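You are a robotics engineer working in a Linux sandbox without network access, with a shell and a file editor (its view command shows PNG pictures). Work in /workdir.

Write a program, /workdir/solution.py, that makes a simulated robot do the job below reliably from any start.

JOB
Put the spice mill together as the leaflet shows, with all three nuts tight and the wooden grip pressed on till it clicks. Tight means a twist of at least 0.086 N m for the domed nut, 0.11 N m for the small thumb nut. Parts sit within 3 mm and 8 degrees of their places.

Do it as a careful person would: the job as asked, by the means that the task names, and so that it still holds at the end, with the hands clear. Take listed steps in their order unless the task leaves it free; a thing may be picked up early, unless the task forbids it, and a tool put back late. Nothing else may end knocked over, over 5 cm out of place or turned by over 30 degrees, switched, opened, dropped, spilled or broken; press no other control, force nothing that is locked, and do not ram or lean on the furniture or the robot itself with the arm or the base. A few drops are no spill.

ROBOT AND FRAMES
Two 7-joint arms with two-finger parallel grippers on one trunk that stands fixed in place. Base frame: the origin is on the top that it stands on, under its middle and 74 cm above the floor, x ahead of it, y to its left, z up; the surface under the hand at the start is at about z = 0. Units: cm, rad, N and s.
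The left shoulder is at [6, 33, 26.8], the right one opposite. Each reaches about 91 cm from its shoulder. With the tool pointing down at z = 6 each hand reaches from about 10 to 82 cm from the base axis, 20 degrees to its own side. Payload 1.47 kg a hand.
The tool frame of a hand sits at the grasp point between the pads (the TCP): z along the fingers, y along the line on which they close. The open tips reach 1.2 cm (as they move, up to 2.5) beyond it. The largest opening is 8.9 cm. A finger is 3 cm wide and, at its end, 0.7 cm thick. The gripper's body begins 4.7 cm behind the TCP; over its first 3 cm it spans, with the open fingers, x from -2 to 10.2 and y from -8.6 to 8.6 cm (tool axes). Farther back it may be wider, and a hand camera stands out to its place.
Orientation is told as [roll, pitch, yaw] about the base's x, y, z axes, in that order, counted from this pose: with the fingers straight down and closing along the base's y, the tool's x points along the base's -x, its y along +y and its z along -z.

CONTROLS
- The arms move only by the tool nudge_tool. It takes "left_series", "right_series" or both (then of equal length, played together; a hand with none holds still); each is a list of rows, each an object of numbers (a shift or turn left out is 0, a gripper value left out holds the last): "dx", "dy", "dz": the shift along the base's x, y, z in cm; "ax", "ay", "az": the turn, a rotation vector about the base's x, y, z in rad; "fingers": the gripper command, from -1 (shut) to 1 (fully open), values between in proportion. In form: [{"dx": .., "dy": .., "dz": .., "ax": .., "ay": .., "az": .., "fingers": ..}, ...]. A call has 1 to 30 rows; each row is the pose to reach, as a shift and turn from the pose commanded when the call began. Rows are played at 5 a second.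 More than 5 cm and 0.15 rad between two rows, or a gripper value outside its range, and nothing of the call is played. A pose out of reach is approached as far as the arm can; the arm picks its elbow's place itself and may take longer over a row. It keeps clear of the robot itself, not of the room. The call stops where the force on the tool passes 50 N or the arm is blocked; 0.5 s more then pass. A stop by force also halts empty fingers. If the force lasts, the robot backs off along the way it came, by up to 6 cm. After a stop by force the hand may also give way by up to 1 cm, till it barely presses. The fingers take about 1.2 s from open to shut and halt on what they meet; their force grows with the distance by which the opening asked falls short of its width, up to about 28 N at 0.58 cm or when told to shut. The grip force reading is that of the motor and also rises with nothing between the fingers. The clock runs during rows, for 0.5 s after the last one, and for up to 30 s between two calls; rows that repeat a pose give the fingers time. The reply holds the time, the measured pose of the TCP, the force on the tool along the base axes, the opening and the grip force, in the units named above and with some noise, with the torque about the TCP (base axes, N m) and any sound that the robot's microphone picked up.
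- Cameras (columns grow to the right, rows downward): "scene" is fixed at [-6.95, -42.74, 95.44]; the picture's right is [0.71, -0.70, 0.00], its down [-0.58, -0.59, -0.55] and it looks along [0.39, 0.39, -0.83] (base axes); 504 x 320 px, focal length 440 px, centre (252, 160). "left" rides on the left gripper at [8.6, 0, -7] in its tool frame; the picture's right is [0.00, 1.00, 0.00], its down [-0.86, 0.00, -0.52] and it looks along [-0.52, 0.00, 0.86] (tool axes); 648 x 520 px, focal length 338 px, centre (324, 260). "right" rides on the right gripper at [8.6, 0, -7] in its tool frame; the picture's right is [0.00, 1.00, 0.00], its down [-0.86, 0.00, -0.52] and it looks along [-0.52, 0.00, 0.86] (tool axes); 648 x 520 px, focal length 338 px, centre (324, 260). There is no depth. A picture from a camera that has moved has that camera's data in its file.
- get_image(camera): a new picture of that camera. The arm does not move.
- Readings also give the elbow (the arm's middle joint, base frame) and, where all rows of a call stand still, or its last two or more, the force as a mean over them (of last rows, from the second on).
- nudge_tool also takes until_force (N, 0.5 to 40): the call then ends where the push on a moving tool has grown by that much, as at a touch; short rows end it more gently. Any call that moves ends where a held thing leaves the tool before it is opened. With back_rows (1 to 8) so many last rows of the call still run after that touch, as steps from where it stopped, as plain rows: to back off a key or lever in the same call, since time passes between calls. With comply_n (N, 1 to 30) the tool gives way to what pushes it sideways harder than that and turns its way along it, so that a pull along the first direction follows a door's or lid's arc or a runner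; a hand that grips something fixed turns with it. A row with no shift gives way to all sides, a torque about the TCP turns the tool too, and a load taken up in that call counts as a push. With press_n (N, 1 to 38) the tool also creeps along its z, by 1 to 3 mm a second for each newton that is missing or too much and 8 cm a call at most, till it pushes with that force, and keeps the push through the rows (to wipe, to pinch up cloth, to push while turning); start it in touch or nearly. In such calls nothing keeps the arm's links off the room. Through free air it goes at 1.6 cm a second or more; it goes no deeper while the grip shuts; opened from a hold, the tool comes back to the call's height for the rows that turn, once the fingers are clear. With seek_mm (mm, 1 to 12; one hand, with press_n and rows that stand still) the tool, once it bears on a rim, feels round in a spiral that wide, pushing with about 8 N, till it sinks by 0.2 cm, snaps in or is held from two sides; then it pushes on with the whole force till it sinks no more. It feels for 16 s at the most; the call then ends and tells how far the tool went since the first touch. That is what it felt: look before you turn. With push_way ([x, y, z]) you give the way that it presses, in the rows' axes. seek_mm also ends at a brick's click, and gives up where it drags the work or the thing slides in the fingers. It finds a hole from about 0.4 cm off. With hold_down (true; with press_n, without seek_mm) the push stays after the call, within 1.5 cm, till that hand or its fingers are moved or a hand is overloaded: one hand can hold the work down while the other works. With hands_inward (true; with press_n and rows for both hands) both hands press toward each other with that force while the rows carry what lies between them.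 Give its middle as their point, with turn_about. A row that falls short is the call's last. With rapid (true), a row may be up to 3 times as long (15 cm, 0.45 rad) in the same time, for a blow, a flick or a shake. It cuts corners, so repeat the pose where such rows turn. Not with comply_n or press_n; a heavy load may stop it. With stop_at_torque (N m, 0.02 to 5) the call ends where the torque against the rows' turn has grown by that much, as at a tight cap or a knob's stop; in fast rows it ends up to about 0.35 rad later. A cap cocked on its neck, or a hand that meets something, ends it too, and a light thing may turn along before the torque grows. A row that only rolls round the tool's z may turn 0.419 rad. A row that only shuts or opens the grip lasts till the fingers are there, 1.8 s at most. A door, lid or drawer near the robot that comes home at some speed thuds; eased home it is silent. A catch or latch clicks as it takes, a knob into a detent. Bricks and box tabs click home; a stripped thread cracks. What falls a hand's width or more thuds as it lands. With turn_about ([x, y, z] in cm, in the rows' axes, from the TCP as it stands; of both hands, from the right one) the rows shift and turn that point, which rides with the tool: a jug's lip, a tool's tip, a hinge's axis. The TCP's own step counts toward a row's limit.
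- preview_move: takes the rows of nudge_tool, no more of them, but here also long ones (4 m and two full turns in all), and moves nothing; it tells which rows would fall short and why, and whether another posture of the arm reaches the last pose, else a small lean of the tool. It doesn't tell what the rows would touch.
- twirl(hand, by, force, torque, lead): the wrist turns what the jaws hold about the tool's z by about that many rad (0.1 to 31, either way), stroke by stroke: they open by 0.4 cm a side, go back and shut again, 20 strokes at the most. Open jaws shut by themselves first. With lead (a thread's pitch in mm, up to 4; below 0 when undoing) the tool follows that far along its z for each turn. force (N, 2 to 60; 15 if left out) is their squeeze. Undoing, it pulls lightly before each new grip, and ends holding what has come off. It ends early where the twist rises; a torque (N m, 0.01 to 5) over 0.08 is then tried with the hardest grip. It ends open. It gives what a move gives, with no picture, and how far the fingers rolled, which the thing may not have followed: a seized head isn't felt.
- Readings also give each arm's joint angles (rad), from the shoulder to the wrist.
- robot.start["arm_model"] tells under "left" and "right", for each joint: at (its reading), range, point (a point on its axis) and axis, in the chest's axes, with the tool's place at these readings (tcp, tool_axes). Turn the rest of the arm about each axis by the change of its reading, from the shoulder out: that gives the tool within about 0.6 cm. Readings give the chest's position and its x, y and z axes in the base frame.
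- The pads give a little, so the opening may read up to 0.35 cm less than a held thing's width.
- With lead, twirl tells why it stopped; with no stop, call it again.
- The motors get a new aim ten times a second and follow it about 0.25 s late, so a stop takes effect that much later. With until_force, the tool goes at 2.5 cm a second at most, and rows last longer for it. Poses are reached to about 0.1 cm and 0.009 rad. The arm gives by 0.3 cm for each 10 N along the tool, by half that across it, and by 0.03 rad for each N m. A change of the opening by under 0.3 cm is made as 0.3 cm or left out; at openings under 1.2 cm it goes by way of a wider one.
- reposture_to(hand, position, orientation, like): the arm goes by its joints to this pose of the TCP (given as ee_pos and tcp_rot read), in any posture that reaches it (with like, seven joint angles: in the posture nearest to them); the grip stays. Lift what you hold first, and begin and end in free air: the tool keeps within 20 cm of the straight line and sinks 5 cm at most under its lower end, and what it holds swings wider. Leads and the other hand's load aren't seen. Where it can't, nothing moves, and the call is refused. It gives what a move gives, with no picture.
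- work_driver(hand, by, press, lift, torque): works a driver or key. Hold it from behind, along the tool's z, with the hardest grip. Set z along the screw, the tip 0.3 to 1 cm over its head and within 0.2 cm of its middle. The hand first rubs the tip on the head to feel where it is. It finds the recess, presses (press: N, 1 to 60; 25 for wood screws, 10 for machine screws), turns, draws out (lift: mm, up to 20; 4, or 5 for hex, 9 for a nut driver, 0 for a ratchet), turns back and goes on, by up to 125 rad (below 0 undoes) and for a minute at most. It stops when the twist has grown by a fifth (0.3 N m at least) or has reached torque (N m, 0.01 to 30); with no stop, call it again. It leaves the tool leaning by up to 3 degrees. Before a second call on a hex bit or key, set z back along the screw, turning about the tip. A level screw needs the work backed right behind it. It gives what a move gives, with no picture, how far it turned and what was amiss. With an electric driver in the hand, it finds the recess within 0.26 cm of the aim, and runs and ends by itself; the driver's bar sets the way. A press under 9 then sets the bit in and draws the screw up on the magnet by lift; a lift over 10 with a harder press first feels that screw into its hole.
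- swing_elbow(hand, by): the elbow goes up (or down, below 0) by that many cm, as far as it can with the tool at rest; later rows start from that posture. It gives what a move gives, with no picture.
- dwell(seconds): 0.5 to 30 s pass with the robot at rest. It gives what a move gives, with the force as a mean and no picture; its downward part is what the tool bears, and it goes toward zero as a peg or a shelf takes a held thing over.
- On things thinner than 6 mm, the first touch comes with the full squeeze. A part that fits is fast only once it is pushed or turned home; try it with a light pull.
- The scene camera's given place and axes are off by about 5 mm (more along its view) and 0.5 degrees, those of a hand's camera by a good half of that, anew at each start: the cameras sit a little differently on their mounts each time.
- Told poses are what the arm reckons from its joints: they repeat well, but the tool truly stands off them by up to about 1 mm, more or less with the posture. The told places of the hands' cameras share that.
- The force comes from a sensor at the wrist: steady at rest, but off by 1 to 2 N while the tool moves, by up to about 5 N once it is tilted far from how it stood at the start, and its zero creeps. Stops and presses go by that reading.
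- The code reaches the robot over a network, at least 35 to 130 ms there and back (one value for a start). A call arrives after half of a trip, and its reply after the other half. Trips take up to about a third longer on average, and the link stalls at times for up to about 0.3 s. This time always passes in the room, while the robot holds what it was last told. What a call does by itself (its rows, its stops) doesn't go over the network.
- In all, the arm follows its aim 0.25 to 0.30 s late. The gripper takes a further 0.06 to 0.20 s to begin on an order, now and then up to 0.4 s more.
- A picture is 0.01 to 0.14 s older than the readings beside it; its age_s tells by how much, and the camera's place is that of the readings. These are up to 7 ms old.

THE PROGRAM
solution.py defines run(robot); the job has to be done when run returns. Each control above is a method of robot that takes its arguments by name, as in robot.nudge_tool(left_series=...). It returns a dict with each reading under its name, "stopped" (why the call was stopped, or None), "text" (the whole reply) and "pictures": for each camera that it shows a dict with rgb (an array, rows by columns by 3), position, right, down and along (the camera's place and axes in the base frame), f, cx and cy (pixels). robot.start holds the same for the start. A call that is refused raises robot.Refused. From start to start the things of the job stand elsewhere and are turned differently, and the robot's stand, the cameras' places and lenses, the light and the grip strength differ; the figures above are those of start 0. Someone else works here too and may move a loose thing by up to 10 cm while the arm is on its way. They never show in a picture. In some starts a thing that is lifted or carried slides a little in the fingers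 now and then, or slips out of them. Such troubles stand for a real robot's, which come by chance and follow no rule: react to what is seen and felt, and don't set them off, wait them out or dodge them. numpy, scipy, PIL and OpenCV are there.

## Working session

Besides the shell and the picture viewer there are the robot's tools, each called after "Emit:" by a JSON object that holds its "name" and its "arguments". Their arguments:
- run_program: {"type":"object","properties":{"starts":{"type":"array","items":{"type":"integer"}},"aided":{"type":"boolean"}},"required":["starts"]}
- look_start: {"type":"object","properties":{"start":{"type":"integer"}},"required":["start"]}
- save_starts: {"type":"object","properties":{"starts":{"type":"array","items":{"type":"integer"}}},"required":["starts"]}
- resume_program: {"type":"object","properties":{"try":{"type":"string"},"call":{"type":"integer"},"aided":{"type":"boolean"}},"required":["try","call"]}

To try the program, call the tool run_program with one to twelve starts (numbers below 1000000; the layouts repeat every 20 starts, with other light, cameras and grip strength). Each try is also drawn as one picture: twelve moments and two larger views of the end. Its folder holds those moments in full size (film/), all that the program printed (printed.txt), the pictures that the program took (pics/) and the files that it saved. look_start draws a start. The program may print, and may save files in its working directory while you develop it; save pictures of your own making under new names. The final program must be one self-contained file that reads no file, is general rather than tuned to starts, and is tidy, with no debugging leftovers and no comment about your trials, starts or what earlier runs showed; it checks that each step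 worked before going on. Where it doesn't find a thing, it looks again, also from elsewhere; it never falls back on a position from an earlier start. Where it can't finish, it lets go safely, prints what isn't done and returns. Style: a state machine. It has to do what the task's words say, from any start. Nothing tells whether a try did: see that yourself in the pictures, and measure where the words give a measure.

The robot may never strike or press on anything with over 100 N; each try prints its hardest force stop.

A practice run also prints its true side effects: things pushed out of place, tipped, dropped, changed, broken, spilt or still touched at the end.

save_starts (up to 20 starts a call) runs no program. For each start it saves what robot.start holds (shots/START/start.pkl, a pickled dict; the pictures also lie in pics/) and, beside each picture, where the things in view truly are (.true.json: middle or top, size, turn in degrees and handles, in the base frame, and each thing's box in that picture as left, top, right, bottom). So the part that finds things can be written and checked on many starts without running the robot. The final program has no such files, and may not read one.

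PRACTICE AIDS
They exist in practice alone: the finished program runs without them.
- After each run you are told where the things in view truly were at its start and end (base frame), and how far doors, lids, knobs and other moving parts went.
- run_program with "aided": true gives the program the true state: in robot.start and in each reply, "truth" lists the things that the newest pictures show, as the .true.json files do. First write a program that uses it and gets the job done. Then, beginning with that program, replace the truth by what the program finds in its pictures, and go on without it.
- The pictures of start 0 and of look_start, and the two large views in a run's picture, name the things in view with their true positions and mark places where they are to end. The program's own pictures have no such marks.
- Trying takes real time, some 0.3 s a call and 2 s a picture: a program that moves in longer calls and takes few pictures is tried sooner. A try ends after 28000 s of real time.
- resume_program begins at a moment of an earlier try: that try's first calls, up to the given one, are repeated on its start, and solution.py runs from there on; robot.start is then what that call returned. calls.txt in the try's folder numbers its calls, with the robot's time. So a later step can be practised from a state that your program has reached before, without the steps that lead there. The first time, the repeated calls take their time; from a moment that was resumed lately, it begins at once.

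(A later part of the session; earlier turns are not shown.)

Emit:
{"name": "run_program", "arguments": {"starts": [100,102,104,105,106,107,108,109,112,114,115,119], "aided": true}}

```text
start 100: the program ran to its end; ended at 1722 s after 861 calls; force stops 0; side effects: none; picture: runs/032_start100/film.png
truly, at the start (base frame, cm): spice mill box middle [38.5, 3.7, 4.8], turned -88.0 degrees; spice drawer middle [25.6, 20.5, 2.4], turned -90.0 degrees; mill spindle middle [41.5, 19.3, 7.4], turned -90.0 degrees; cone burr middle [43.4, 24.7, 1.8], turned 61.0 degrees; ring burr middle [43.9, 38.1, 1.6], turned 84.0 degrees; red hopper middle [28.0, 32.0, 3.3], turned 0.0 degrees; hopper cover middle [33.4, -34.5, 1.9], turned 5.0 degrees; spacer collar middle [27.6, -20.4, 1.3], turned 171.0 degrees; iron crank middle [45.0, -28.3, 2.0], turned -2.0 degrees; crank washer middle [22.5, -15.0, 2.0], turned -90.0 degrees; small thumb nut middle [22.5, -25.8, 1.8], turned -90.0 degrees; small thumb nut middle [26.2, -29.9, 1.8], turned 74.0 degrees; domed nut middle [47.4, -16.2, 1.6], turned -80.0 degrees; wooden crank grip middle [44.2, -35.5, 1.3], turned -98.0 degrees; spice mill leaflet middle [58.4, 9.3, 13.3], turned -91.0 degrees; burr board middle [32.5, 26.5, 1.9], turned -90.0 degrees
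truly, at the end (base frame, cm): spice mill box middle [38.7, 3.8, 4.8], turned -88.0 degrees; spice drawer middle [36.6, 3.6, 2.8], turned -88.0 degrees; ring burr middle [38.5, 3.7, 8.2], turned 92.0 degrees; red hopper middle [38.5, 3.8, 10.5], turned -88.0 degrees; hopper cover middle [38.5, 3.8, 13.7], turned 68.0 degrees; spacer collar middle [38.5, 3.8, 15.5], turned -148.0 degrees; iron crank middle [39.0, -0.4, 17.2], turned -84.0 degrees; crank washer middle [38.5, 3.8, 17.2], turned -166.0 degrees; small thumb nut middle [38.3, 10.6, 9.5], turned 36.0 degrees; small thumb nut middle [38.8, -3.0, 9.5], turned -45.0 degrees; domed nut middle [38.6, 3.8, 18.4], turned 30.0 degrees; wooden crank grip middle [39.4, -4.7, 18.4], turned 78.0 degrees; burr board middle [32.5, 26.5, 1.9], turned -90.0 degrees
The spice mill is put together.

start 102: the program ran to its end; ended at 2073 s after 1042 calls; force stops 0; side effects: none; picture: runs/032_start102/film.png
truly, at the start (base frame, cm): spice mill box middle [35.0, 10.1, 4.8], turned -93.0 degrees; spice drawer middle [25.6, 30.5, 2.4], turned -90.0 degrees; mill spindle middle [41.5, 29.3, 7.4], turned -90.0 degrees; cone burr middle [35.6, 30.1, 1.8], turned 75.0 degrees; ring burr middle [41.3, 39.2, 1.8], turned -50.0 degrees; red hopper middle [28.0, 42.0, 3.3], turned 0.0 degrees; hopper cover middle [32.4, -13.2, 2.1], turned 88.0 degrees; spacer collar middle [46.9, -23.3, 1.0], turned 27.0 degrees; iron crank middle [39.5, -12.8, 2.3], turned -99.0 degrees; crank washer middle [22.5, -5.0, 2.0], turned -90.0 degrees; small thumb nut middle [16.7, -15.2, 1.0], turned -11.0 degrees; small thumb nut middle [24.8, -26.0, 1.0], turned -133.0 degrees; domed nut middle [34.9, -23.4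, 1.9], turned 36.0 degrees; wooden crank grip middle [51.6, -14.7, 1.3], turned -178.0 degrees; spice mill leaflet middle [58.0, 21.0, 13.3], turned -90.0 degrees; burr board middle [32.5, 36.5, 1.9], turned -90.0 degrees
truly, at the end (base frame, cm): spice mill box middle [35.1, 10.1, 4.8], turned -93.0 degrees; spice drawer middle [33.0, 10.2, 2.8], turned -93.0 degrees; red hopper middle [35.0, 10.2, 10.5], turned -93.0 degrees; hopper cover middle [35.0, 10.1, 13.7], turned 12.0 degrees; iron crank middle [35.0, 5.9, 17.2], turned -91.0 degrees; small thumb nut middle [34.7, 3.3, 9.5], turned -83.0 degrees; small thumb nut middle [35.4, 16.9, 9.5], turned -145.0 degrees; domed nut middle [35.0, 10.1, 18.4], turned -74.0 degrees; wooden crank grip middle [34.9, 1.6, 18.4], turned -126.0 degrees; burr board middle [32.5, 36.5, 1.9], turned -90.0 degrees
PRESS_ON: the left hand was stopped: stopped in row 4 (left hand): the held thing left the tool; the commanded pose is now the measured one
The spice mill is put together.

start 104: the program ran to its end; ended at 1585 s after 790 calls; force stops 0; side effects: none; picture: runs/032_start104/film.png
truly, at the start (base frame, cm): spice mill box middle [36.1, 7.2, 4.8], turned -91.0 degrees; spice drawer middle [25.6, 25.5, 2.4], turned -90.0 degrees; mill spindle middle [41.5, 24.3, 7.4], turned -90.0 degrees; cone burr middle [38.2, 29.7, 1.8], turned -63.0 degrees; ring burr middle [42.9, 39.1, 1.8], turned -135.0 degrees; red hopper middle [28.0, 37.0, 3.3], turned 0.0 degrees; hopper cover middle [29.2, -20.6, 2.1], turned 96.0 degrees; spacer collar middle [36.9, -12.0, 1.3], turned 2.0 degrees; iron crank middle [45.3, -20.4, 2.0], turned 17.0 degrees; crank washer middle [22.5, -10.0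, 2.0], turned -90.0 degrees; small thumb nut middle [20.2, -20.5, 1.8], turned -90.0 degrees; small thumb nut middle [26.1, -34.2, 1.0], turned 163.0 degrees; domed nut middle [47.8, -12.2, 1.5], turned 36.0 degrees; wooden crank grip middle [45.8, -29.6, 1.6], turned -89.0 degrees; spice mill leaflet middle [58.0, 16.0, 13.3], turned -90.0 degrees; crank board middle [32.5, -17.5, 1.3], turned -90.0 degrees
truly, at the end (base frame, cm): spice mill box middle [36.1, 7.2, 4.8], turned -91.0 degrees; spice drawer middle [34.0, 7.2, 2.8], turned -91.0 degrees; red hopper middle [36.0, 7.3, 10.5], turned 89.0 degrees; hopper cover middle [36.1, 7.2, 13.7], turned 128.0 degrees; iron crank middle [36.2, 3.0, 17.2], turned -87.0 degrees; small thumb nut middle [36.2, 14.0, 9.5], turned 53.0 degrees; small thumb nut middle [35.9, 0.4, 9.5], turned -177.0 degrees; domed nut middle [36.0, 7.2, 18.4], turned 65.0 degrees; wooden crank grip middle [36.4, -1.3, 18.4], turned -25.0 degrees; burr board middle [32.5, 31.5, 1.9], turned -90.0 degrees
GRASP: the fingers met something beside the crank
The spice mill is put together.

start 105: the program ran to its end; ended at 1657 s after 822 calls; force stops 0; side effects: none; picture: runs/032_start105/film.png
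truly, at the start (base frame, cm): spice mill box middle [39.8, 2.2, 4.8], turned -91.0 degrees; spice drawer middle [25.6, 20.5, 2.4], turned -90.0 degrees; mill spindle middle [41.5, 19.3, 7.4], turned -90.0 degrees; cone burr middle [42.7, 14.6, 1.5], turned 152.0 degrees; ring burr middle [43.4, 31.7, 1.8], turned -26.0 degrees; red hopper middle [28.0, 32.0, 3.3], turned 0.0 degrees; hopper cover middle [34.2, -30.3, 2.1], turned -147.0 degrees; spacer collar middle [32.8, -21.0, 1.3], turned 51.0 degrees; iron crank middle [47.5, -19.9, 1.6], turned 88.0 degrees; crank washer middle [22.5, -15.0, 2.0], turned -90.0 degrees; small thumb nut middle [9.3, -22.9, 1.0], turned -125.0 degrees; small thumb nut middle [16.9, -33.7, 1.0], turned -145.0 degrees; domed nut middle [28.2, -15.3, 1.9], turned -161.0 degrees; wooden crank grip middle [42.3, -20.6, 2.1], turned -92.0 degrees; spice mill leaflet middle [58.0, 11.0, 13.3], turned -90.0 degrees; crank board middle [32.5, -22.5, 1.3], turned -90.0 degrees
truly, at the end (base frame, cm): spice mill box middle [39.8, 2.2, 4.8], turned -92.0 degrees; spice drawer middle [37.7, 2.2, 2.8], turned -92.0 degrees; ring burr middle [39.8, 2.2, 8.2], turned -90.0 degrees; red hopper middle [39.7, 2.3, 10.5], turned -92.0 degrees; hopper cover middle [39.7, 2.2, 13.7], turned -108.0 degrees; spacer collar middle [39.6, 2.2, 15.5], turned 4.0 degrees; iron crank middle [39.7, -2.0, 17.2], turned -89.0 degrees; crank washer middle [39.7, 2.3, 17.2], turned -103.0 degrees; small thumb nut middle [39.9, 9.0, 9.5], turned -24.0 degrees; small thumb nut middle [39.5, -4.6, 9.5], turned 154.0 degrees; domed nut middle [39.6, 2.2, 18.4], turned -66.0 degrees; wooden crank grip middle [39.7, -6.3, 18.4], turned -47.0 degrees; burr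 board middle [32.5, 26.5, 1.9], turned -90.0 degrees
GRASP: the right arm fell short
SET_DOWN: refused: it found no way there; nothing moved
The spice mill is put together.

start 106: the program ran to its end; ended at 1956 s after 1031 calls; force stops 3, the hardest at 73 N; side effects: none; picture: runs/032_start106/film.png
truly, at the start (base frame, cm): spice mill box middle [37.9, 13.8, 4.8], turned -88.0 degrees; spice drawer middle [25.6, 30.5, 2.4], turned -90.0 degrees; mill spindle middle [41.5, 29.3, 7.4], turned -90.0 degrees; cone burr middle [44.0, 35.7, 1.8], turned 35.0 degrees; ring burr middle [43.3, 43.1, 1.8], turned -90.0 degrees; red hopper middle [28.0, 42.0, 3.3], turned 0.0 degrees; hopper cover middle [31.3, -2.9, 2.1], turned -5.0 degrees; spacer collar middle [44.0, -15.3, 1.3], turned 0.0 degrees; iron crank middle [44.8, -21.6, 2.0], turned -29.0 degrees; crank washer middle [22.5, -5.0, 2.0], turned -90.0 degrees; small thumb nut middle [19.1, -14.6, 1.8], turned -88.0 degrees; small thumb nut middle [31.1, -30.5, 1.0], turned 142.0 degrees; domed nut middle [22.5, -10.5, 1.9], turned -90.0 degrees; wooden crank grip middle [41.9, -2.0, 2.1], turned 144.0 degrees; spice mill leaflet middle [58.0, 21.0, 13.3], turned -90.0 degrees; burr board middle [32.5, 36.5, 1.9], turned -90.0 degrees
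truly, at the end (base frame, cm): spice mill box middle [38.9, 13.9, 4.8], turned -88.0 degrees; spice drawer middle [36.8, 13.8, 2.8], turned -88.0 degrees; red hopper middle [38.7, 14.0, 10.5], turned -89.0 degrees; hopper cover middle [38.7, 14.0, 13.7], turned -84.0 degrees; spacer collar middle [38.7, 14.0, 15.5], turned 148.0 degrees; iron crank middle [38.9, 9.7, 17.2], turned -87.0 degrees; small thumb nut middle [38.6, 20.7, 9.5], turned 54.0 degrees; small thumb nut middle [39.0, 7.1, 9.5], turned 20.0 degrees; domed nut middle [38.7, 13.9, 18.5], turned 60.0 degrees; wooden crank grip middle [39.2, 5.5, 18.4], turned -42.0 degrees; burr board middle [32.5, 36.5, 1.9], turned -90.0 degrees
SLIDE_IN: the drawer does not go in
SLIDE_IN: the drawer does not go in
SLIDE_IN: the drawer does not go in
SLIDE_IN: the left hand was stopped: stopped in row 4 (left hand): the force on the tool passed its limit at 50 N (the readings are from after the stop); the commanded pose is now the measured one
GRASP: the right thumb nut slipped out
GRASP: the fingers met something beside the collar
GRASP: the fingers met something beside the collar
The spice mill is put together.

start 107: the program ran to its end; ended at 1990 s after 998 calls; force stops 0; side effects: none; picture: runs/032_start107/film.png
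truly, at the start (base frame, cm): spice mill box middle [35.4, 2.7, 4.8], turned -90.0 degrees; spice drawer middle [33.3, 19.4, 2.4], turned 23.0 degrees; mill spindle middle [41.5, 19.3, 7.4], turned -90.0 degrees; cone burr middle [41.5, 26.5, 1.8], turned -90.0 degrees; ring burr middle [41.5, 33.5, 1.8], turned -90.0 degrees; red hopper middle [28.0, 32.0, 3.3], turned 0.0 degrees; hopper cover middle [33.0, -28.0, 2.1], turned -90.0 degrees; spacer collar middle [47.2, -31.9, 1.0], turned -77.0 degrees; iron crank middle [43.5, -15.8, 2.8], turned 41.0 degrees; crank washer middle [22.5, -15.0, 2.0], turned -90.0 degrees; small thumb nut middle [26.7, -38.7, 1.0], turned -79.0 degrees; domed nut middle [24.7, -20.7, 1.9], turned -55.0 degrees; wooden crank grip middle [42.5, -27.0, 2.1], turned 112.0 degrees; spice mill leaflet middle [58.0, 11.0, 13.3], turned -90.0 degrees; crank board middle [32.5, -22.5, 1.3], turned -90.0 degrees; burr board middle [32.5, 26.5, 1.9], turned -90.0 degrees
truly, at the end (base frame, cm): spice mill box middle [35.8, 2.8, 4.8], turned -92.0 degrees; spice drawer middle [33.7, 2.9, 2.8], turned -92.0 degrees; ring burr middle [35.7, 2.8, 8.2], turned -91.0 degrees; red hopper middle [35.6, 2.9, 10.5], turned 88.0 degrees; hopper cover middle [35.6, 2.9, 13.7], turned -37.0 degrees; spacer collar middle [35.6, 2.8, 15.5], turned 32.0 degrees; iron crank middle [35.6, -1.4, 17.2], turned -89.0 degrees; crank washer middle [35.6, 2.9, 17.2], turned 148.0 degrees; small thumb nut middle [35.5, -4.0, 9.5], turned -134.0 degrees; small thumb nut middle [36.0, 9.6, 9.5], turned -139.0 degrees; domed nut middle [35.6, 2.8, 18.5], turned 149.0 degrees; wooden crank grip middle [35.7, -5.7, 18.4], turned -137.0 degrees; burr board middle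 [32.5, 26.5, 1.9], turned -90.0 degrees
SLIDE_IN: the drawer does not go in
CARRY: the right thumb nut slipped out
CARRY: the collar slipped out
CARRY: the collar slipped out
The spice mill is put together.

start 108: the program ran to its end; ended at 1188 s after 642 calls; force stops 0; side effects: none; picture: runs/032_start108/film.png
truly, at the start (base frame, cm): spice mill box middle [32.1, 0.1, 4.8], turned -91.0 degrees; spice drawer middle [20.6, 20.5, 2.4], turned -90.0 degrees; mill spindle middle [36.5, 19.3, 7.4], turned -90.0 degrees; cone burr middle [38.7, 25.9, 1.8], turned 33.0 degrees; ring burr middle [36.5, 33.5, 1.8], turned -90.0 degrees; red hopper middle [23.0, 32.0, 3.3], turned 0.0 degrees; hopper cover middle [29.7, -31.4, 2.1], turned 14.0 degrees; spacer collar middle [38.9, -13.7, 1.3], turned -51.0 degrees; iron crank middle [35.8, -20.5, 2.0], turned -169.0 degrees; crank washer middle [17.5, -15.0, 2.0], turned -90.0 degrees; small thumb nut middle [13.7, -22.0, 1.8], turned -176.0 degrees; small thumb nut middle [16.0, -27.2, 1.8], turned -79.0 degrees; domed nut middle [17.5, -20.5, 1.9], turned -90.0 degrees; wooden crank grip middle [23.8, -22.8, 2.1], turned -33.0 degrees; spice mill leaflet middle [53.0, 11.0, 13.3], turned -90.0 degrees; crank board middle [27.5, -22.5, 1.3], turned -90.0 degrees
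truly, at the end (base frame, cm): spice mill box middle [32.5, 0.1, 4.8], turned -90.0 degrees; spice drawer middle [30.4, 0.1, 2.8], turned -90.0 degrees; mill spindle middle [32.4, 0.1, 11.5], turned 0.0 degrees; cone burr middle [32.4, 0.1, 8.2], turned 48.0 degrees; ring burr middle [32.4, 0.1, 8.2], turned -91.0 degrees; red hopper middle [32.4, 0.2, 10.5], turned -90.0 degrees; hopper cover middle [29.7, -31.4, 2.1], turned 14.0 degrees; spacer collar middle [38.9, -13.7, 1.3], turned -51.0 degrees; iron crank middle [35.8, -20.5, 2.0], turned -169.0 degrees; crank washer middle [17.5, -15.0, 2.0], turned -90.0 degrees; small thumb nut middle [13.7, -22.0, 1.8], turned -176.0 degrees; small thumb nut middle [11.0, 0.8, 1.0], turned 26.0 degrees; domed nut middle [17.5, -20.5, 1.9], turned -90.0 degrees; wooden crank grip middle [23.7, -23.1, 2.1], turned -114.0 degrees; burr board middle [27.5, 26.5, 1.9], turned -90.0 degrees
SLIDE_IN: the drawer does not go in
SLIDE_IN: the drawer does not go in
CARRY: the right thumb nut slipped out
CHOOSE: no way to grasp the right thumb nut
CHOOSE: no way to grasp the right thumb nut
CHOOSE: no way to grasp the right thumb nut
CHOOSE: no way to grasp the right thumb nut
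CHOOSE: no way to grasp the right thumb nut
CHOOSE: no way to grasp the right thumb nut
CHOOSE: no way to grasp the right thumb nut
CHOOSE: no way to grasp the right thumb nut
CHOOSE: no way to grasp the right thumb nut
CHOOSE: no way to grasp the right thumb nut
CHOOSE: no way to grasp the right thumb nut
CHOOSE: no way to grasp the right thumb nut
CHOOSE: no way to grasp the right thumb nut
CHOOSE: no way to grasp the right thumb nut
CHOOSE: no way to grasp the right thumb nut
CHOOSE: no way to grasp the right thumb nut
CHOOSE: no way to grasp the right thumb nut
CHOOSE: no way to grasp the right thumb nut
CHOOSE: no way to grasp the right thumb nut
CHOOSE: no way to grasp the right thumb nut
Not done: right thumb nut, left thumb nut, cover, collar, crank, washer, domed nut, grip.

start 109: the program ran to its end; ended at 1705 s after 864 calls; force stops 0; side effects: none; picture: runs/032_start109/film.png
truly, at the start (base frame, cm): spice mill box middle [36.6, -5.0, 4.8], turned -86.0 degrees; spice drawer middle [25.6, 15.5, 2.4], turned -90.0 degrees; mill spindle middle [41.5, 14.3, 7.4], turned -90.0 degrees; cone burr middle [38.0, 13.3, 1.8], turned -7.0 degrees; ring burr middle [45.0, 32.6, 1.7], turned 7.0 degrees; red hopper middle [35.5, 30.6, 3.3], turned -88.0 degrees; hopper cover middle [31.9, -27.9, 2.1], turned -4.0 degrees; spacer collar middle [37.0, -17.5, 1.3], turned -68.0 degrees; iron crank middle [44.2, -40.2, 1.8], turned -109.0 degrees; crank washer middle [22.5, -20.0, 2.0], turned -90.0 degrees; small thumb nut middle [22.5, -43.9, 1.0], turned -4.0 degrees; domed nut middle [43.4, -30.3, 1.9], turned -70.0 degrees; wooden crank grip middle [37.1, -40.8, 1.3], turned -39.0 degrees; spice mill leaflet middle [58.5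, 5.0, 13.3], turned -90.0 degrees; crank board middle [32.5, -27.5, 1.3], turned -90.0 degrees; burr board middle [32.5, 21.5, 1.9], turned -90.0 degrees
truly, at the end (base frame, cm): spice mill box middle [36.6, -5.0, 4.8], turned -87.0 degrees; spice drawer middle [34.5, -5.2, 2.8], turned -87.0 degrees; ring burr middle [36.4, -5.0, 8.2], turned 94.0 degrees; red hopper middle [36.4, -4.9, 10.5], turned -86.0 degrees; hopper cover middle [36.5, -4.9, 13.7], turned 12.0 degrees; spacer collar middle [36.4, -4.9, 15.5], turned -48.0 degrees; iron crank middle [36.8, -9.1, 17.2], turned -84.0 degrees; crank washer middle [36.5, -4.9, 17.2], turned -101.0 degrees; small thumb nut middle [36.1, 1.8, 9.5], turned -170.0 degrees; small thumb nut middle [36.9, -11.8, 9.5], turned 89.0 degrees; domed nut middle [36.4, -5.0, 18.4], turned -21.0 degrees; wooden crank grip middle [37.3, -13.4, 18.4], turned 68.0 degrees; crank board middle [32.5, -27.5, 1.3], turned -90.0 degrees
The spice mill is put together.

start 112: the program ran to its end; ended at 1756 s after 910 calls; force stops 0; side effects: none; picture: runs/032_start112/film.png
truly, at the start (base frame, cm): spice mill box middle [30.5, 7.0, 4.8], turned 65.0 degrees; spice drawer middle [20.6, 25.5, 2.4], turned -90.0 degrees; mill spindle middle [36.5, 24.3, 7.4], turned -90.0 degrees; cone burr middle [35.9, 28.3, 1.8], turned 138.0 degrees; ring burr middle [36.5, 38.5, 1.8], turned -90.0 degrees; red hopper middle [23.0, 37.0, 3.3], turned 0.0 degrees; hopper cover middle [28.1, -26.8, 2.1], turned 105.0 degrees; spacer collar middle [27.4, -17.2, 1.3], turned -161.0 degrees; iron crank middle [42.6, -17.3, 1.8], turned -69.0 degrees; crank washer middle [17.5, -10.0, 2.0], turned -90.0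 degrees; small thumb nut middle [5.0, -20.3, 1.0], turned -44.0 degrees; domed nut middle [32.1, -11.3, 1.9], turned 159.0 degrees; wooden crank grip middle [36.1, -29.5, 1.7], turned -117.0 degrees; spice mill leaflet middle [53.0, 16.0, 13.3], turned -90.0 degrees; crank board middle [27.5, -17.5, 1.3], turned -90.0 degrees; burr board middle [27.5, 31.5, 1.9], turned -90.0 degrees
truly, at the end (base frame, cm): spice mill box middle [30.9, 6.9, 4.8], turned -91.0 degrees; spice drawer middle [28.8, 6.9, 2.8], turned -91.0 degrees; red hopper middle [30.8, 7.0, 10.5], turned -90.0 degrees; hopper cover middle [30.9, 6.9, 13.7], turned 141.0 degrees; spacer collar middle [30.9, 6.9, 15.5], turned -128.0 degrees; iron crank middle [31.0, 2.7, 17.2], turned -88.0 degrees; small thumb nut middle [30.7, 0.1, 9.5], turned -124.0 degrees; domed nut middle [30.9, 6.9, 18.4], turned -124.0 degrees; wooden crank grip middle [31.2, -1.6, 18.4], turned 15.0 degrees; burr board middle [27.5, 31.5, 1.9], turned -90.0 degrees
GRASP: the fingers did not close on the ring
The spice mill is put together.

start 114: the program ran to its end; ended at 748 s after 390 calls; force stops 0; side effects: none; picture: runs/032_start114/film.png
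truly, at the start (base frame, cm): spice mill box middle [36.0, 2.7, 4.8], turned -86.0 degrees; spice drawer middle [25.6, 20.5, 2.4], turned -90.0 degrees; mill spindle middle [41.5, 19.3, 7.4], turned -90.0 degrees; cone burr middle [36.4, 18.2, 1.8], turned 45.0 degrees; ring burr middle [41.5, 33.5, 1.8], turned -90.0 degrees; red hopper middle [28.0, 32.0, 3.3], turned 0.0 degrees; hopper cover middle [33.0, -28.0, 2.1], turned -90.0 degrees; spacer collar middle [33.8, -11.0, 1.1], turned -74.0 degrees; iron crank middle [40.6, -19.5, 2.0], turned -25.0 degrees; crank washer middle [22.5, -15.0, 2.0], turned -90.0 degrees; small thumb nut middle [17.8, -38.4, 1.0], turned 73.0 degrees; domed nut middle [31.7, -20.8, 1.9], turned -138.0 degrees; wooden crank grip middle [39.1, -37.5, 1.3], turned -104.0 degrees; spice mill leaflet middle [58.1, 11.5, 13.3], turned -90.0 degrees; crank board middle [32.5, -22.5, 1.3], turned -90.0 degrees; burr board middle [32.5, 26.5, 1.9], turned -90.0 degrees
truly, at the end (base frame, cm): spice mill box middle [36.1, 2.8, 4.8], turned -88.0 degrees; spice drawer middle [34.0, 2.8, 2.8], turned -88.0 degrees; mill spindle middle [36.1, 2.8, 11.5], turned 91.0 degrees; red hopper middle [36.1, 2.9, 10.5], turned 91.0 degrees; hopper cover middle [33.0, -28.0, 2.1], turned -90.0 degrees; spacer collar middle [33.8, -11.0, 1.1], turned -74.0 degrees; iron crank middle [40.6, -19.5, 2.0], turned -25.0 degrees; crank washer middle [22.5, -15.0, 2.0], turned -90.0 degrees; small thumb nut middle [14.5, -23.6, 1.0], turned 135.0 degrees; small thumb nut middle [17.8, -38.4, 1.0], turned 73.0 degrees; domed nut middle [31.7, -20.8, 1.9], turned -138.0 degrees; wooden crank grip middle [39.1, -37.5, 1.3], turned -104.0 degrees; burr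 board middle [32.5, 26.5, 1.9], turned -90.0 degrees
Not done: right thumb nut, left thumb nut, cover, collar, crank, washer, domed nut, grip.

start 115: the program ran to its end; ended at 1546 s after 799 calls; force stops 0; side effects: none; picture: runs/032_start115/film.png
truly, at the start (base frame, cm): spice mill box middle [38.5, 11.7, 4.8], turned -79.0 degrees; spice drawer middle [25.6, 30.5, 2.4], turned -90.0 degrees; mill spindle middle [41.5, 29.3, 7.4], turned -90.0 degrees; cone burr middle [34.7, 29.6, 1.8], turned 34.0 degrees; ring burr middle [41.7, 46.7, 1.8], turned 94.0 degrees; red hopper middle [28.0, 42.0, 3.3], turned 0.0 degrees; hopper cover middle [38.7, -23.8, 2.1], turned 59.0 degrees; spacer collar middle [32.3, -10.9, 1.3], turned -160.0 degrees; iron crank middle [41.3, -7.9, 2.4], turned -2.0 degrees; crank washer middle [22.5, -5.0, 2.0], turned -90.0 degrees; small thumb nut middle [10.6, -14.3, 1.0], turned -32.0 degrees; small thumb nut middle [26.9, -17.2, 1.8], turned 58.0 degrees; domed nut middle [47.5, -17.2, 1.5], turned 162.0 degrees; wooden crank grip middle [27.7, -6.7, 2.1], turned -110.0 degrees; spice mill leaflet middle [58.7, 19.5, 13.3], turned -90.0 degrees; burr board middle [32.5, 36.5, 1.9], turned -90.0 degrees
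truly, at the end (base frame, cm): spice mill box middle [38.5, 11.8, 4.8], turned -78.0 degrees; spice drawer middle [36.5, 11.3, 2.8], turned -78.0 degrees; red hopper middle [38.4, 11.8, 10.5], turned 102.0 degrees; hopper cover middle [38.4, 11.8, 13.7], turned -157.0 degrees; iron crank middle [39.4, 7.7, 17.2], turned -76.0 degrees; small thumb nut middle [39.9, 5.1, 9.5], turned 127.0 degrees; small thumb nut middle [36.9, 18.4, 9.5], turned 15.0 degrees; domed nut middle [38.4, 11.7, 18.4], turned 28.0 degrees; wooden crank grip middle [40.4, 3.5, 18.3], turned 7.0 degrees; burr board middle [32.5, 36.5, 1.9], turned -90.0 degrees
The spice mill is put together.

start 119: the program ran to its end; ended at 1686 s after 847 calls; force stops 0; side effects: none; picture: runs/032_start119/film.png
truly, at the start (base frame, cm): spice mill box middle [33.7, 4.7, 4.8], turned -86.0 degrees; spice drawer middle [20.6, 25.5, 2.4], turned -90.0 degrees; mill spindle middle [36.5, 24.3, 7.4], turned -90.0 degrees; cone burr middle [33.3, 28.3, 1.8], turned -53.0 degrees; ring burr middle [37.7, 39.0, 1.8], turned 175.0 degrees; red hopper middle [23.0, 37.0, 3.3], turned 0.0 degrees; hopper cover middle [29.9, -19.1, 2.1], turned 87.0 degrees; spacer collar middle [32.1, -27.9, 1.3], turned 3.0 degrees; iron crank middle [43.0, -19.0, 1.8], turned -46.0 degrees; crank washer middle [17.5, -10.0, 2.0], turned -90.0 degrees; small thumb nut middle [12.7, -16.3, 1.0], turned 56.0 degrees; domed nut middle [17.5, -15.5, 1.9], turned -90.0 degrees; wooden crank grip middle [22.6, -13.5, 2.1], turned -123.0 degrees; spice mill leaflet middle [53.4, 12.2, 13.3], turned -91.0 degrees; crank board middle [27.5, -17.5, 1.3], turned -90.0 degrees; burr board middle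 [27.5, 31.5, 1.9], turned -90.0 degrees
truly, at the end (base frame, cm): spice mill box middle [33.6, 4.6, 4.8], turned -86.0 degrees; spice drawer middle [31.5, 4.4, 2.8], turned -86.0 degrees; red hopper middle [33.6, 4.6, 10.5], turned -86.0 degrees; hopper cover middle [33.6, 4.6, 13.7], turned 119.0 degrees; spacer collar middle [33.6, 4.6, 15.5], turned 52.0 degrees; iron crank middle [33.9, 0.4, 17.2], turned -87.0 degrees; small thumb nut middle [34.0, -2.2, 9.5], turned -168.0 degrees; small thumb nut middle [33.0, 11.3, 9.5], turned -32.0 degrees; domed nut middle [33.7, 4.6, 18.5], turned -120.0 degrees; wooden crank grip middle [34.2, -3.9, 18.4], turned -41.0 degrees; burr board middle [27.5, 31.5, 1.9], turned -90.0 degrees
GRASP: the fingers did not close on the ring
PRESS_ON: the left hand was stopped: stopped in row 4 (left hand): the held thing left the tool; the commanded pose is now the measured one
The spice mill is put together.
```

```bash
cd /workdir; cat dev/seg.sh; cat dev/lg.sh; grep -n "^\[\|=>" runs/032_start106/log.txt | head -90 | cut -c1-210
```

```text
# seg.sh folder from to [width]
awk -v a=$2 -v b=$3 '{n=-1} /^    [0-9]/{n=$1} /^\[/{n=substr($1,2)} n>=0{cur=n+0} cur>=a&&cur<=b{print}' /workdir/runs/$1/log.txt | sed 's/stopped in row/row/; s/ (\(left\|right\) hand): the force on the tool change/ F/; s/until_force/uf/; s/stop_at_torque/sat/; s/^    //' | grep -v ' pic ' | cut -c1-${4:-150}
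grep -v '^    [0-9]' /workdir/runs/$1/log.txt | awk '/^\[/{printf "%s",$0;next}{print}' | grep -v '^     [a-z]' | cut -c1-${2:-190}
1:[0 0s] SURVEY 
32:  => SQUARE_BOX cpu 27.4
47:[30 49s] SQUARE_BOX 
48:  => NEXT_PART cpu 0.0 box at [37.84 13.71  4.76] tilt 0 yaw 2 | err [-0.06 -0.09 -0.04] tilt 0 yaw 2
49:[30 49s] NEXT_PART 
50:  => FIND cpu 0.0
51:[30 49s] FIND drawer
57:  => CHOOSE cpu 1.5 drawer at [25.5  30.44  2.4 ] tilt 0 yaw -1 | err [-0.1  -0.06 -0.  ] tilt 0 yaw 0
58:[35 83s] CHOOSE drawer
59:  => GRASP cpu 1.1 left seat True cost 2.0 x -2.4 lean -0.20 aside 0.4 depth 0.6 open 7.3 drop 0.00
60:[35 83s] GRASP drawer
68:  => CARRY cpu 0.1 drawer at [25.48 30.45  5.86] tilt 0 yaw -1 | err [-0.12 -0.05  3.46] tilt 0 yaw 0
69:[42 101s] CARRY drawer
78:  => LINE_UP cpu 1.4 drawer at [25.27 13.31 13.15] tilt 0 yaw 2 | err [-0.13 -0.09 -0.05] tilt 0 yaw 2
79:[50 112s] LINE_UP drawer
85:  => SLIDE_IN cpu 0.9 drawer at [25.29 13.41  3.3 ] tilt 0 yaw 2 | err [-0.31  0.01 -0.  ] tilt 1 yaw 2
86:[55 123s] SLIDE_IN drawer
104:  => LINE_UP cpu 0.2 drawer at [25.31 13.38  3.28] tilt 0 yaw 2 | err [-4.29 -0.12  0.58] tilt 3 yaw 2
105:[72 149s] LINE_UP drawer
111:  => SLIDE_IN cpu 0.9 drawer at [25.36 13.37  3.34] tilt 0 yaw 2 | err [-0.14  0.07 -0.16] tilt 3 yaw 2
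112:[77 154s] SLIDE_IN drawer
132:  => TROUBLE the drawer does not go in cpu 0.2 drawer at [25.36 13.38  3.31] tilt 0 yaw 2 | err [-3.24 -0.22  0.71] tilt 4 yaw 2
133:[96 184s] RECOVER drawer
134:  => CARRY cpu 0.1 drawer at [25.36 13.38  3.31] tilt 0 yaw 2 | err [-3.24 -0.22  0.71] tilt 4 yaw 2
135:[96 184s] CARRY drawer
146:  => LINE_UP cpu 2.1 drawer at [25.25 13.22 13.02] tilt 0 yaw 3 | err [-0.05  0.02 -0.28] tilt 4 yaw 3
147:[106 199s] LINE_UP drawer
156:  => SLIDE_IN cpu 1.8 drawer at [25.42 13.42  3.25] tilt 0 yaw 2 | err [-0.08  0.12 -0.25] tilt 4 yaw 2
157:[114 211s] SLIDE_IN drawer
168:  => LINE_UP cpu 0.2 drawer at [25.4  13.41  3.16] tilt 0 yaw 2 | err [-1.4  -0.09  0.66] tilt 4 yaw 2
169:[124 228s] LINE_UP drawer
181:  => SLIDE_IN cpu 2.4 drawer at [25.52 13.42  3.3 ] tilt 0 yaw 2 | err [-0.18  0.02 -0.3 ] tilt 2 yaw 1
182:[135 237s] SLIDE_IN drawer
195:  => TROUBLE the drawer does not go in cpu 0.2 drawer at [25.58 13.43  3.4 ] tilt 2 yaw 2 | err [-1.12 -0.07  0.3 ] tilt 3 yaw 2
196:[147 256s] RECOVER drawer
197:  => SET_DOWN cpu 0.5 drawer at [25.58 13.43  3.4 ] tilt 2 yaw 2 | err [-1.12 -0.07  0.3 ] tilt 3 yaw 2
198:[147 256s] SET_DOWN drawer
207:  => FIND cpu 0.1 drawer at [19.   9.   1.6] tilt 0 yaw -45 | err [-7.7 -4.5 -1.5] tilt 3 yaw 2
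208:[155 275s] FIND drawer
214:  => CHOOSE cpu 1.3 drawer at [18.76  8.93  1.6 ] tilt 0 yaw -45 | err [-0.14 -0.17  0.  ] tilt 0 yaw -45
215:[160 280s] CHOOSE drawer
216:  => GRASP cpu 0.8 left seat True cost 1.1 x -2.4 lean -0.20 aside 0.4 depth 0.6 open 7.3 drop 0.00
217:[160 280s] GRASP drawer
225:  => CARRY cpu 0.1 drawer at [18.74  8.88  5.16] tilt 0 yaw -45 | err [-0.16 -0.22  3.56] tilt 0 yaw -45
226:[167 297s] CARRY drawer
233:  => LINE_UP cpu 1.2 drawer at [25.95 13.32 13.15] tilt 0 yaw 2 | err [-0.05 -0.08  0.05] tilt 0 yaw 3
234:[173 304s] LINE_UP drawer
240:  => SLIDE_IN cpu 0.7 drawer at [25.88 13.35  3.32] tilt 0 yaw 2 | err [-0.02 -0.15  0.02] tilt 0 yaw 3
241:[178 314s] SLIDE_IN drawer
259:  => LINE_UP cpu 0.2 drawer at [25.79 13.48  3.27] tilt 0 yaw 2 | err [-3.61 -0.12  0.67] tilt 4 yaw 2
260:[195 340s] LINE_UP drawer
266:  => SLIDE_IN cpu 1.0 drawer at [25.95 13.34  3.25] tilt 0 yaw 2 | err [ 0.15  0.04 -0.25] tilt 4 yaw 3
267:[200 344s] SLIDE_IN drawer
280:  => TROUBLE the drawer does not go in cpu 0.1 drawer at [25.94 13.43  3.27] tilt 0 yaw 2 | err [-1.26  0.03  0.57] tilt 5 yaw 2
281:[212 366s] RECOVER drawer
282:  => CARRY cpu 0.1 drawer at [25.94 13.43  3.27] tilt 0 yaw 2 | err [-1.26  0.03  0.57] tilt 5 yaw 2
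283:[212 366s] CARRY drawer
294:  => LINE_UP cpu 1.6 drawer at [26.05 13.34 13.15] tilt 0 yaw 3 | err [ 0.05  0.04 -0.25] tilt 5 yaw 3
295:[222 380s] LINE_UP drawer
301:  => SLIDE_IN cpu 0.7 drawer at [26.18 13.4   3.42] tilt 0 yaw 2 | err [ 0.08  0.   -0.18] tilt 5 yaw 2
302:[227 390s] SLIDE_IN drawer
313:  => LINE_UP cpu 0.2 drawer at [26.17 13.46  3.45] tilt 0 yaw 2 | err [-1.23  0.06  0.75] tilt 5 yaw 2
314:[237 406s] LINE_UP drawer
323:  => SLIDE_IN cpu 1.4 drawer at [26.15 13.32  3.35] tilt 0 yaw 2 | err [-0.05  0.02 -0.35] tilt 3 yaw 2
324:[245 413s] SLIDE_IN drawer
336:  => TROUBLE the left hand was stopped: stopped in row 4 (left hand): the force on the tool passed its limit at 50 N (the readings are from after the stop); the commanded pose is now the measured one cpu 0.
337:[256 433s] RECOVER drawer
338:  => SET_DOWN cpu 2.3 drawer at [26.33 13.51  2.34] tilt 0 yaw 2 | err [-1.17  0.21 -0.66] tilt 3 yaw 2
339:[256 433s] SET_DOWN drawer
348:  => FIND cpu 0.1 drawer at [ 31.  -15.    2.4] tilt 0 yaw -90 | err [  3.5 -28.3  -0.6] tilt 3 yaw 2
349:[264 455s] FIND drawer
358:  => CHOOSE cpu 1.3 drawer at [ 30.97 -14.93   2.4 ] tilt 0 yaw -90 | err [-0.03 -0.03 -0.  ] tilt 0 yaw -90
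359:[272 468s] CHOOSE drawer
360:  => GRASP cpu 0.7 left seat True cost 1.5 x -2.4 lean -0.20 aside 0.4 depth 0.6 open 7.3 drop 0.00
361:[272 468s] GRASP drawer
372:  => CARRY cpu 0.2 drawer at [ 30.89 -14.94   5.94] tilt 0 yaw -90 | err [-0.11 -0.04  3.54] tilt 0 yaw -90
373:[282 493s] CARRY drawer
380:  => LINE_UP cpu 1.1 drawer at [26.36 13.37 13.09] tilt 0 yaw 2 | err [ 0.06 -0.03 -0.01] tilt 0 yaw 2
381:[288 502s] LINE_UP drawer
387:  => SLIDE_IN cpu 0.7 drawer at [26.59 13.43  3.32] tilt 0 yaw 2 | err [-0.01 -0.07  0.02] tilt 0 yaw 2
388:[293 511s] SLIDE_IN drawer
402:  => PUSH_HOME cpu 0.2 drawer at [33.25 13.75  2.69] tilt 0 yaw 2 | err [-0.05 -0.05 -0.11] tilt 1 yaw 2
403:[306 533s] PUSH_HOME drawer
413:  => NEXT_PART cpu 0.2 drawer at [36.94 13.73  2.82] tilt 0 yaw 2 | err [-0.06 -0.17  0.02] tilt 0 yaw 2
414:[315 552s] NEXT_PART drawer
415:  => FIND cpu 0.0
416:[315 552s] FIND spindle
424:  => CHOOSE cpu 0.7 spindle at [41.41 29.14  7.37] tilt 0 yaw 0 | err [-0.09 -0.16 -0.03] tilt 0 yaw 0
425:[322 563s] CHOOSE spindle
426:  => GRASP cpu 0.1 left seat True cost 0.0 x 0.0 lean 0.00 aside 0 depth 0.6 open 2.9 drop 0.00
```

```bash
cd /workdir; cat src/70_hands.py
```

```text
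# ---------------------------------------------------------------- moving the arms

SHUT = 0.0
PITCH = 0.1
MOST_CALLS = 2500


class Trouble(Exception):
    """A step did not go as meant."""


class Shortfall(Trouble):
    """The robot would not make a move, or not all of it."""


@dataclass
class Load:
    name: str
    width: float
    thing: Thing  # in the tool's frame
    anchor: Thing  # the same, as it was grasped or has clearly slid since


class Rig:
    def __init__(self, robot, bench):
        self.robot, self.bench, self.reply, self.calls, self.heard = robot, bench, robot.start, 0, ""
        self.hands = [Hand(self, side) for side in ("left", "right")]
        self.hands[0].other, self.hands[1].other = self.hands[::-1]

    def call(self, control, **arguments):
        self.calls += 1
        try:
            self.reply = getattr(self.robot, control)(**arguments)
        except self.robot.Refused as refusal:
            raise Shortfall(f"refused: {refusal}") from None
        self.heard += str(self.reply.get("heard") or "")
        for hand in self.hands:
            hand.read()
        return self.reply["stopped"]

    def handiest(self, p, yaws, sweep=0.0):
        """The hand, the tool's axes and the posture that best reach a point from above at one of these yaws."""
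        options = [(hand, R, hand.reach(p, R, self.bench.ground(), hand.other.blocks(hand.other.home_q), sweep))
                   for hand in self.hands for R in map(tool_axes, yaws)]
        options = [option for option in options if option[2] is not None]
        if not options:
            raise Trouble("no hand reaches there")
        return min(options, key=lambda option: option[0].strain(p, option[2]))


class Hand:
    def __init__(self, rig, side):
        self.rig, self.bench, self.side, self.chain = rig, rig.bench, side, Chain(rig.robot.start, side)
        self.sign = 1 if side == "left" else -1
        self.mount, self.load, self.other, self.barred, self.zero = np.zeros(6), None, None, [], np.zeros((2, 3))
        self.shoulder = Block(both(9.5), both(9.5), (17, 36), at=self.chain.points[0] * [1, 1, 0])
        self.home = np.array([20, 55 * self.sign, 32]), tool_axes(-2.15 * self.sign)
        self.home_q = next(self.chain.postures(*self.home))
        self.read()

    def read(self):
        def reading(key):
            return np.array(self.rig.reply[f"{self.side}_{key}"], float)

        self.p, self.R, self.q = reading("ee_pos"), from_angles(reading("tcp_rot")), reading("joint angles")
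        self.width, (self.force, self.torque) = float(reading("grip_width")), [reading("ft_force"), reading("ft_torque")] - self.zero
        if self.load:
            self.bench.things[self.load.name] = self.load.thing.placed(self.R, self.p)

    def tare(self):
        self.zero = self.zero + [self.force, self.torque]
        self.read()

    def pose_for(self, thing):
        """The tool's pose that brings the held part to this pose."""
        R = thing.R @ self.load.thing.R.T
        return thing.t - R @ self.load.thing.t, R

    def blocks(self, q=None):
        p, R = (self.p, self.R) if q is None else self.chain.forward(q)[:2]
        return [Blocks(finger_blocks(self.width) + palm_blocks(self.width), R, p),
                Blocks(self.chain.link_blocks(self.q if q is None else q) + [self.shoulder])]

    def picture(self):
        picture = self.rig.robot.get_image(camera=self.side)["pictures"][self.side]
        own = [Blocks(finger_blocks(self.width) + palm_blocks(self.width)[-4:], self.R, self.p, 0.06),
               Blocks(self.chain.link_blocks(self.q)[:2])]
        return View(picture, self.side, self.mount, own + self.other.blocks(), self.bench.things)

    def sight_in(self, views):
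        """Corrects the camera's mount by where its pictures, the last from this pose, show the fingertips."""
        told = views[-1].project(self.p + self.R @ [1.29, 0, tip_reach(self.width)])
        miss = (told - fingertips(views, told)) * 12 / views[-1].f
        if np.linalg.norm(miss) < 1:
            self.mount = self.mount + np.linalg.solve(UNKNOWN_MOUNT, 300 ** 2 * miss @ AT_TIPS)
        for view in views:
            view.set_mount(self.mount)

    def fits(self, q, ground, obstacles, margin=1.5):
        """Whether the arm keeps clear of the things, of itself and of the obstacles in this posture."""
        p, R, joints, _ = self.chain.forward(q)
        palm = np.r_[palm_dots(4.0)[::3], finger_dots(2.0)[::15]] @ R.T + p
        limb = np.r_[np.linspace(joints[3], joints[4], 7), np.linspace(joints[4], p - 19 * R[:, 2], 4)]
        return (distance(p[:2], self.other.chain.points[0][:2]) > 27 and ground.gap(limb, 6) > 5.5
                and Blocks(self.chain.link_blocks(q)[:2] + [CAMERA_STAND]).distance(palm).min() > 2
                and Blocks([CAMERA_STAND]).distance(limb).min() > 7
                and all(blocks.distance(palm).min() > margin and blocks.distance(limb).min() > margin + 4.5 for blocks in obstacles))

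    def strain(self, p, q):
        """How awkward a posture is, with the hand at p."""
        return self.chain.strain(q) + 0.05 * max(-self.sign * p[1] - 5, 0)

    def reach(self, p, R, ground, obstacles, sweep=0.0, margin=1.5):
        """A posture for the pose from which the wrist can still turn clockwise by `sweep`, or None."""
        for q in self.chain.postures(p, R):
            wrist = q[6] - sweep * self.chain.forward(q)[3][6, 2]
            if abs(wrist) < 2.98 and all(distance(q, bad) > 0.4 for bad in self.barred) and self.fits(q, ground, obstacles, margin):
                return q
        return None

    def route(self, p, R, q, least=0, obstacles=()):
        """How high to rise before and after the swing to a pose so that it is free, with the posture after it."""
        ground, obstacles = self.bench.ground(self.load and self.load.name), [*self.other.blocks(), *obstacles]
        width, berth = round(self.width, 1), 2.5 if distance(p, self.p) < 25 else 5
        dots = np.vstack([finger_dots(width)[::5], palm_dots(width)[::2], *([self.load.thing.dots(100)] if self.load else [])])

        def free(q):
            tcp, tool, _, _ = self.chain.forward(q)
            radius = berth if min(distance(tcp[:2], p[:2]), distance(tcp[:2], self.p[:2])) > 8 else 2.5
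            return ground.gap(dots @ tool.T + tcp, radius) > 2.5 and self.fits(q, ground, obstacles, 0.5)

        for height in (height for height in (0, 16, 22, 28, 34, 40, 46) if height >= least):
            start, end = (np.array([*point[:2], max(point[2], height)]) for point in (self.p, p))
            first, last = self.chain.inverse(start, self.R, self.q, 0), self.chain.inverse(end, R, q)
            if first is not None and last is not None:
                level = np.linspace(first, last, 8 + int(distance(start, end) / 4 + 4 * np.abs(last - first).max()))
                upright = np.r_[np.linspace(self.q, first, 5)[1:-1], np.linspace(last, q, 5)[1:-1]]
                if all(map(free, level)) and all(self.fits(posture, ground, obstacles, 0.5) for posture in upright):
                    return start, end, last
        return None

    def travel(self, p, R, q):
        """Goes to a pose; where the robot refuses, on a higher way with shorter legs. A posture that fails is barred."""
        for least, bow in ((0, 12), (28, 4)):
            try:
                return self.swing(p, R, q, least, bow)
            except Shortfall as shortfall:
                reason = shortfall
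                if "robot's body" in self.rig.reply["text"]:
                    self.feel(self.p + 3 * unit((self.p - self.chain.points[0]) * [1, 1, 0]), 5, 0.4)
        self.barred.append(q)
        raise reason

    def swing(self, p, R, q, least, most_bow):
        """Swings to a pose by the joints, in legs that are short enough for the arm to take them as planned."""
        start, end, q = self.route(p, R, q, least) or (*(np.array([*point[:2], max(point[2], 34)]) for point in (self.p, p)), q)
        if start[2] > self.p[2] + 0.1:
            self.move(start)
        bow = distance(self.chain.forward((self.q + q) / 2)[0], (self.p + end) / 2)
        for posture in np.linspace(self.q, q, 2 + int(np.sqrt(bow / most_bow)))[1:-1]:
            self.repose(*self.chain.forward(posture)[:2], posture)
        self.repose(end, R, q)
        if end[2] > p[2] + 0.1:
            self.move(p, R)

    def repose(self, p, R, q):
        stopped = self.rig.call("reposture_to", hand=self.side, position=[float(x) for x in p],
                                orientation=[float(x) for x in to_angles(R)], like=[float(x) for x in q])
        self.mind_load()
        if stopped or distance(self.p, p) > 1:
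            raise Trouble(f"the {self.side} arm did not get there: {stopped}")

    @property
    def parked(self):
        return distance(self.p, self.home[0]) < 1 and angle_between(self.R, self.home[1]) < 0.1

    def park(self):
        if not self.parked:
            self.travel(*self.home, self.home_q)

    def mind_load(self):
        if self.load and self.width < self.load.width * 0.6 - 0.2:
            name, self.load = self.load.name, None
            raise Trouble(f"the {name} slipped out")

    def play(self, poses, **options):
        """Plays poses, each with an opening or without, and tells whether the call was stopped."""
        rows = []
        for p, R, *opening in poses:
            row = dict(zip(("dx", "dy", "dz", "ax", "ay", "az"), [*(p - self.p), *turn_vector(R @ self.R.T)]))
            row.update({"fingers": np.clip(2 * width / WIDEST - 1, -1, 1) for width in opening})
            rows.append({key: float(value) for key, value in row.items()})
        stopped = self.rig.call("nudge_tool", **{f"{self.side}_series": rows}, **options)
        self.mind_load()
        if "out of reach" in self.rig.reply["text"]:
            raise Shortfall(f"the {self.side} arm fell short")
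        return bool(stopped)

    def press(self, poses, force, way=-UP):
        self.play(poses, press_n=float(np.clip(force - self.zero[0] @ way, 1.5, 8)), push_way=[float(x) for x in way])

    def give(self, way=UP, most=4):
        """The shift that eases a push from the side of a way."""
        return 0.03 * np.clip(self.force - way * (self.force @ way), -most, most)

    def stroke(self, first, sweep, opening, pitch):
        """Opens the fingers, turns them back to the first yaw, shuts them and turns on; tells whether the twist has risen."""
        yaw, p = first - sweep / 2 + wrap(heading(self.R @ DOWN) - first + sweep / 2), self.p + self.give()
        back = np.linspace(yaw, first, int(abs(first - yaw) / 0.38) + 2)
        self.play([(p, tool_axes(a), opening) for a in (yaw, *back)] + [(p, tool_axes(first), SHUT)])
        if self.width < opening - 1.3:
            raise Trouble("the fingers closed on nothing")
        on = [(self.p - pitch * a / (2 * np.pi) * UP, about_z(-a) @ self.R) for a in np.linspace(0, sweep, 7)[1:]]
        return self.play(on, stop_at_torque=0.1) or self.torque[2] > 0.1

    def grip(self, width):
        self.play([(self.p, self.R, width)] * 2)

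    def let_go(self, width):
        self.load = None
        self.grip(width)

    def line(self, p, R, step):
        swivel = turn_vector(R @ self.R.T)
        count = int(max(distance(p, self.p) / step, np.linalg.norm(swivel) / 0.12)) + 1
        return [(self.p + (p - self.p) * s, turn(swivel * s) @ self.R) for s in np.arange(1, count + 1) / count]

    def move(self, p, R=None, step=2.5):
        """A straight move through free air."""
        R = self.R if R is None else R
        for _ in range(2):
            poses = self.line(p, R, step) + [(p, R)] * 2
            for k in range(0, len(poses), 30):
                if self.play(poses[k:k + 30]):
                    raise Trouble(f"the {self.side} hand was stopped: {self.rig.reply['stopped']}")
            if distance(self.p, p) < 0.3:
                return
        if distance(self.p, p) > 0.6:
            raise Shortfall(f"the {self.side} arm fell short")

    def feel(self, p, force=3.0, step=0.15):
        """A straight move that ends at a touch; tells how much of the way is left."""
        way = unit(p - self.p)
        for _ in range(int(distance(p, self.p) / step / 28) + 1):
            if self.play(self.line(p, self.R, step)[:30], until_force=force):
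                break
        return (p - self.p) @ way

    def vantage(self, marks, shape, eyes, spans, slants, postures=()):
        """The pose and posture for the best look at some points, from another side than the other eyes, or None.

        The other arm may come to stand in the given postures; the look is meant for the first of them."""
        target, ground, body = marks.mean(0), self.bench.ground(), self.other.blocks(*postures[:1])
        obstacles = [blocks for q in (None, *postures) for blocks in self.other.blocks(q)]
        options = []
        for span, slant, bearing, upright in product(spans, slants, circle(18), (False, True)):
            p, R = camera_pose(target, span, bearing, slant, upright)
            sides = [(unit(eye - target), unit(p + R @ CAMERA_AT - target)) for eye in eyes]
            alike = [2 - abs(np.sin(bearing - np.arctan2(a[1], a[0]))) - np.linalg.norm(np.cross(a, b)) for a, b in sides]
            cost = 1.2 * max(alike, default=0) + 0.04 * span + 0.4 * abs(slant - slants[0]) + 0.5 * (1 + R[2, 2])
            options.append((cost + 0.04 * angle_between(R, self.R), p, R))
        good = []
        for cost, p, R in sorted(options, key=lambda option: option[0]):
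            bound = min((option[0] for option in good), default=np.inf)
            if cost > bound:
                break
            if ground.gap(np.r_[finger_dots(0.5)[::5], palm_dots(0.5)[::2]] @ R.T + p, 2.5) < 2.5:
                continue
            eye = p + R @ CAMERA_AT
            cost += 4 * np.mean(~in_sight(marks + 0.7 * unit(eye - marks), eye, body, self.bench.things, shape))
            q = self.reach(p, R, ground, obstacles, margin=3.5) if cost < bound else None
            if q is not None and cost + self.chain.strain(q) < bound and self.route(p, R, q, 0, obstacles[2:]):
                good.append((cost + self.chain.strain(q), p, R, q))
        return good[-1][1:] if good else None

    def picture_from(self, p, R, q):
        self.travel(p, R, q)
        if abs(self.width - 0.5) > 0.3:
            self.grip(0.5)
        return self.picture()
```

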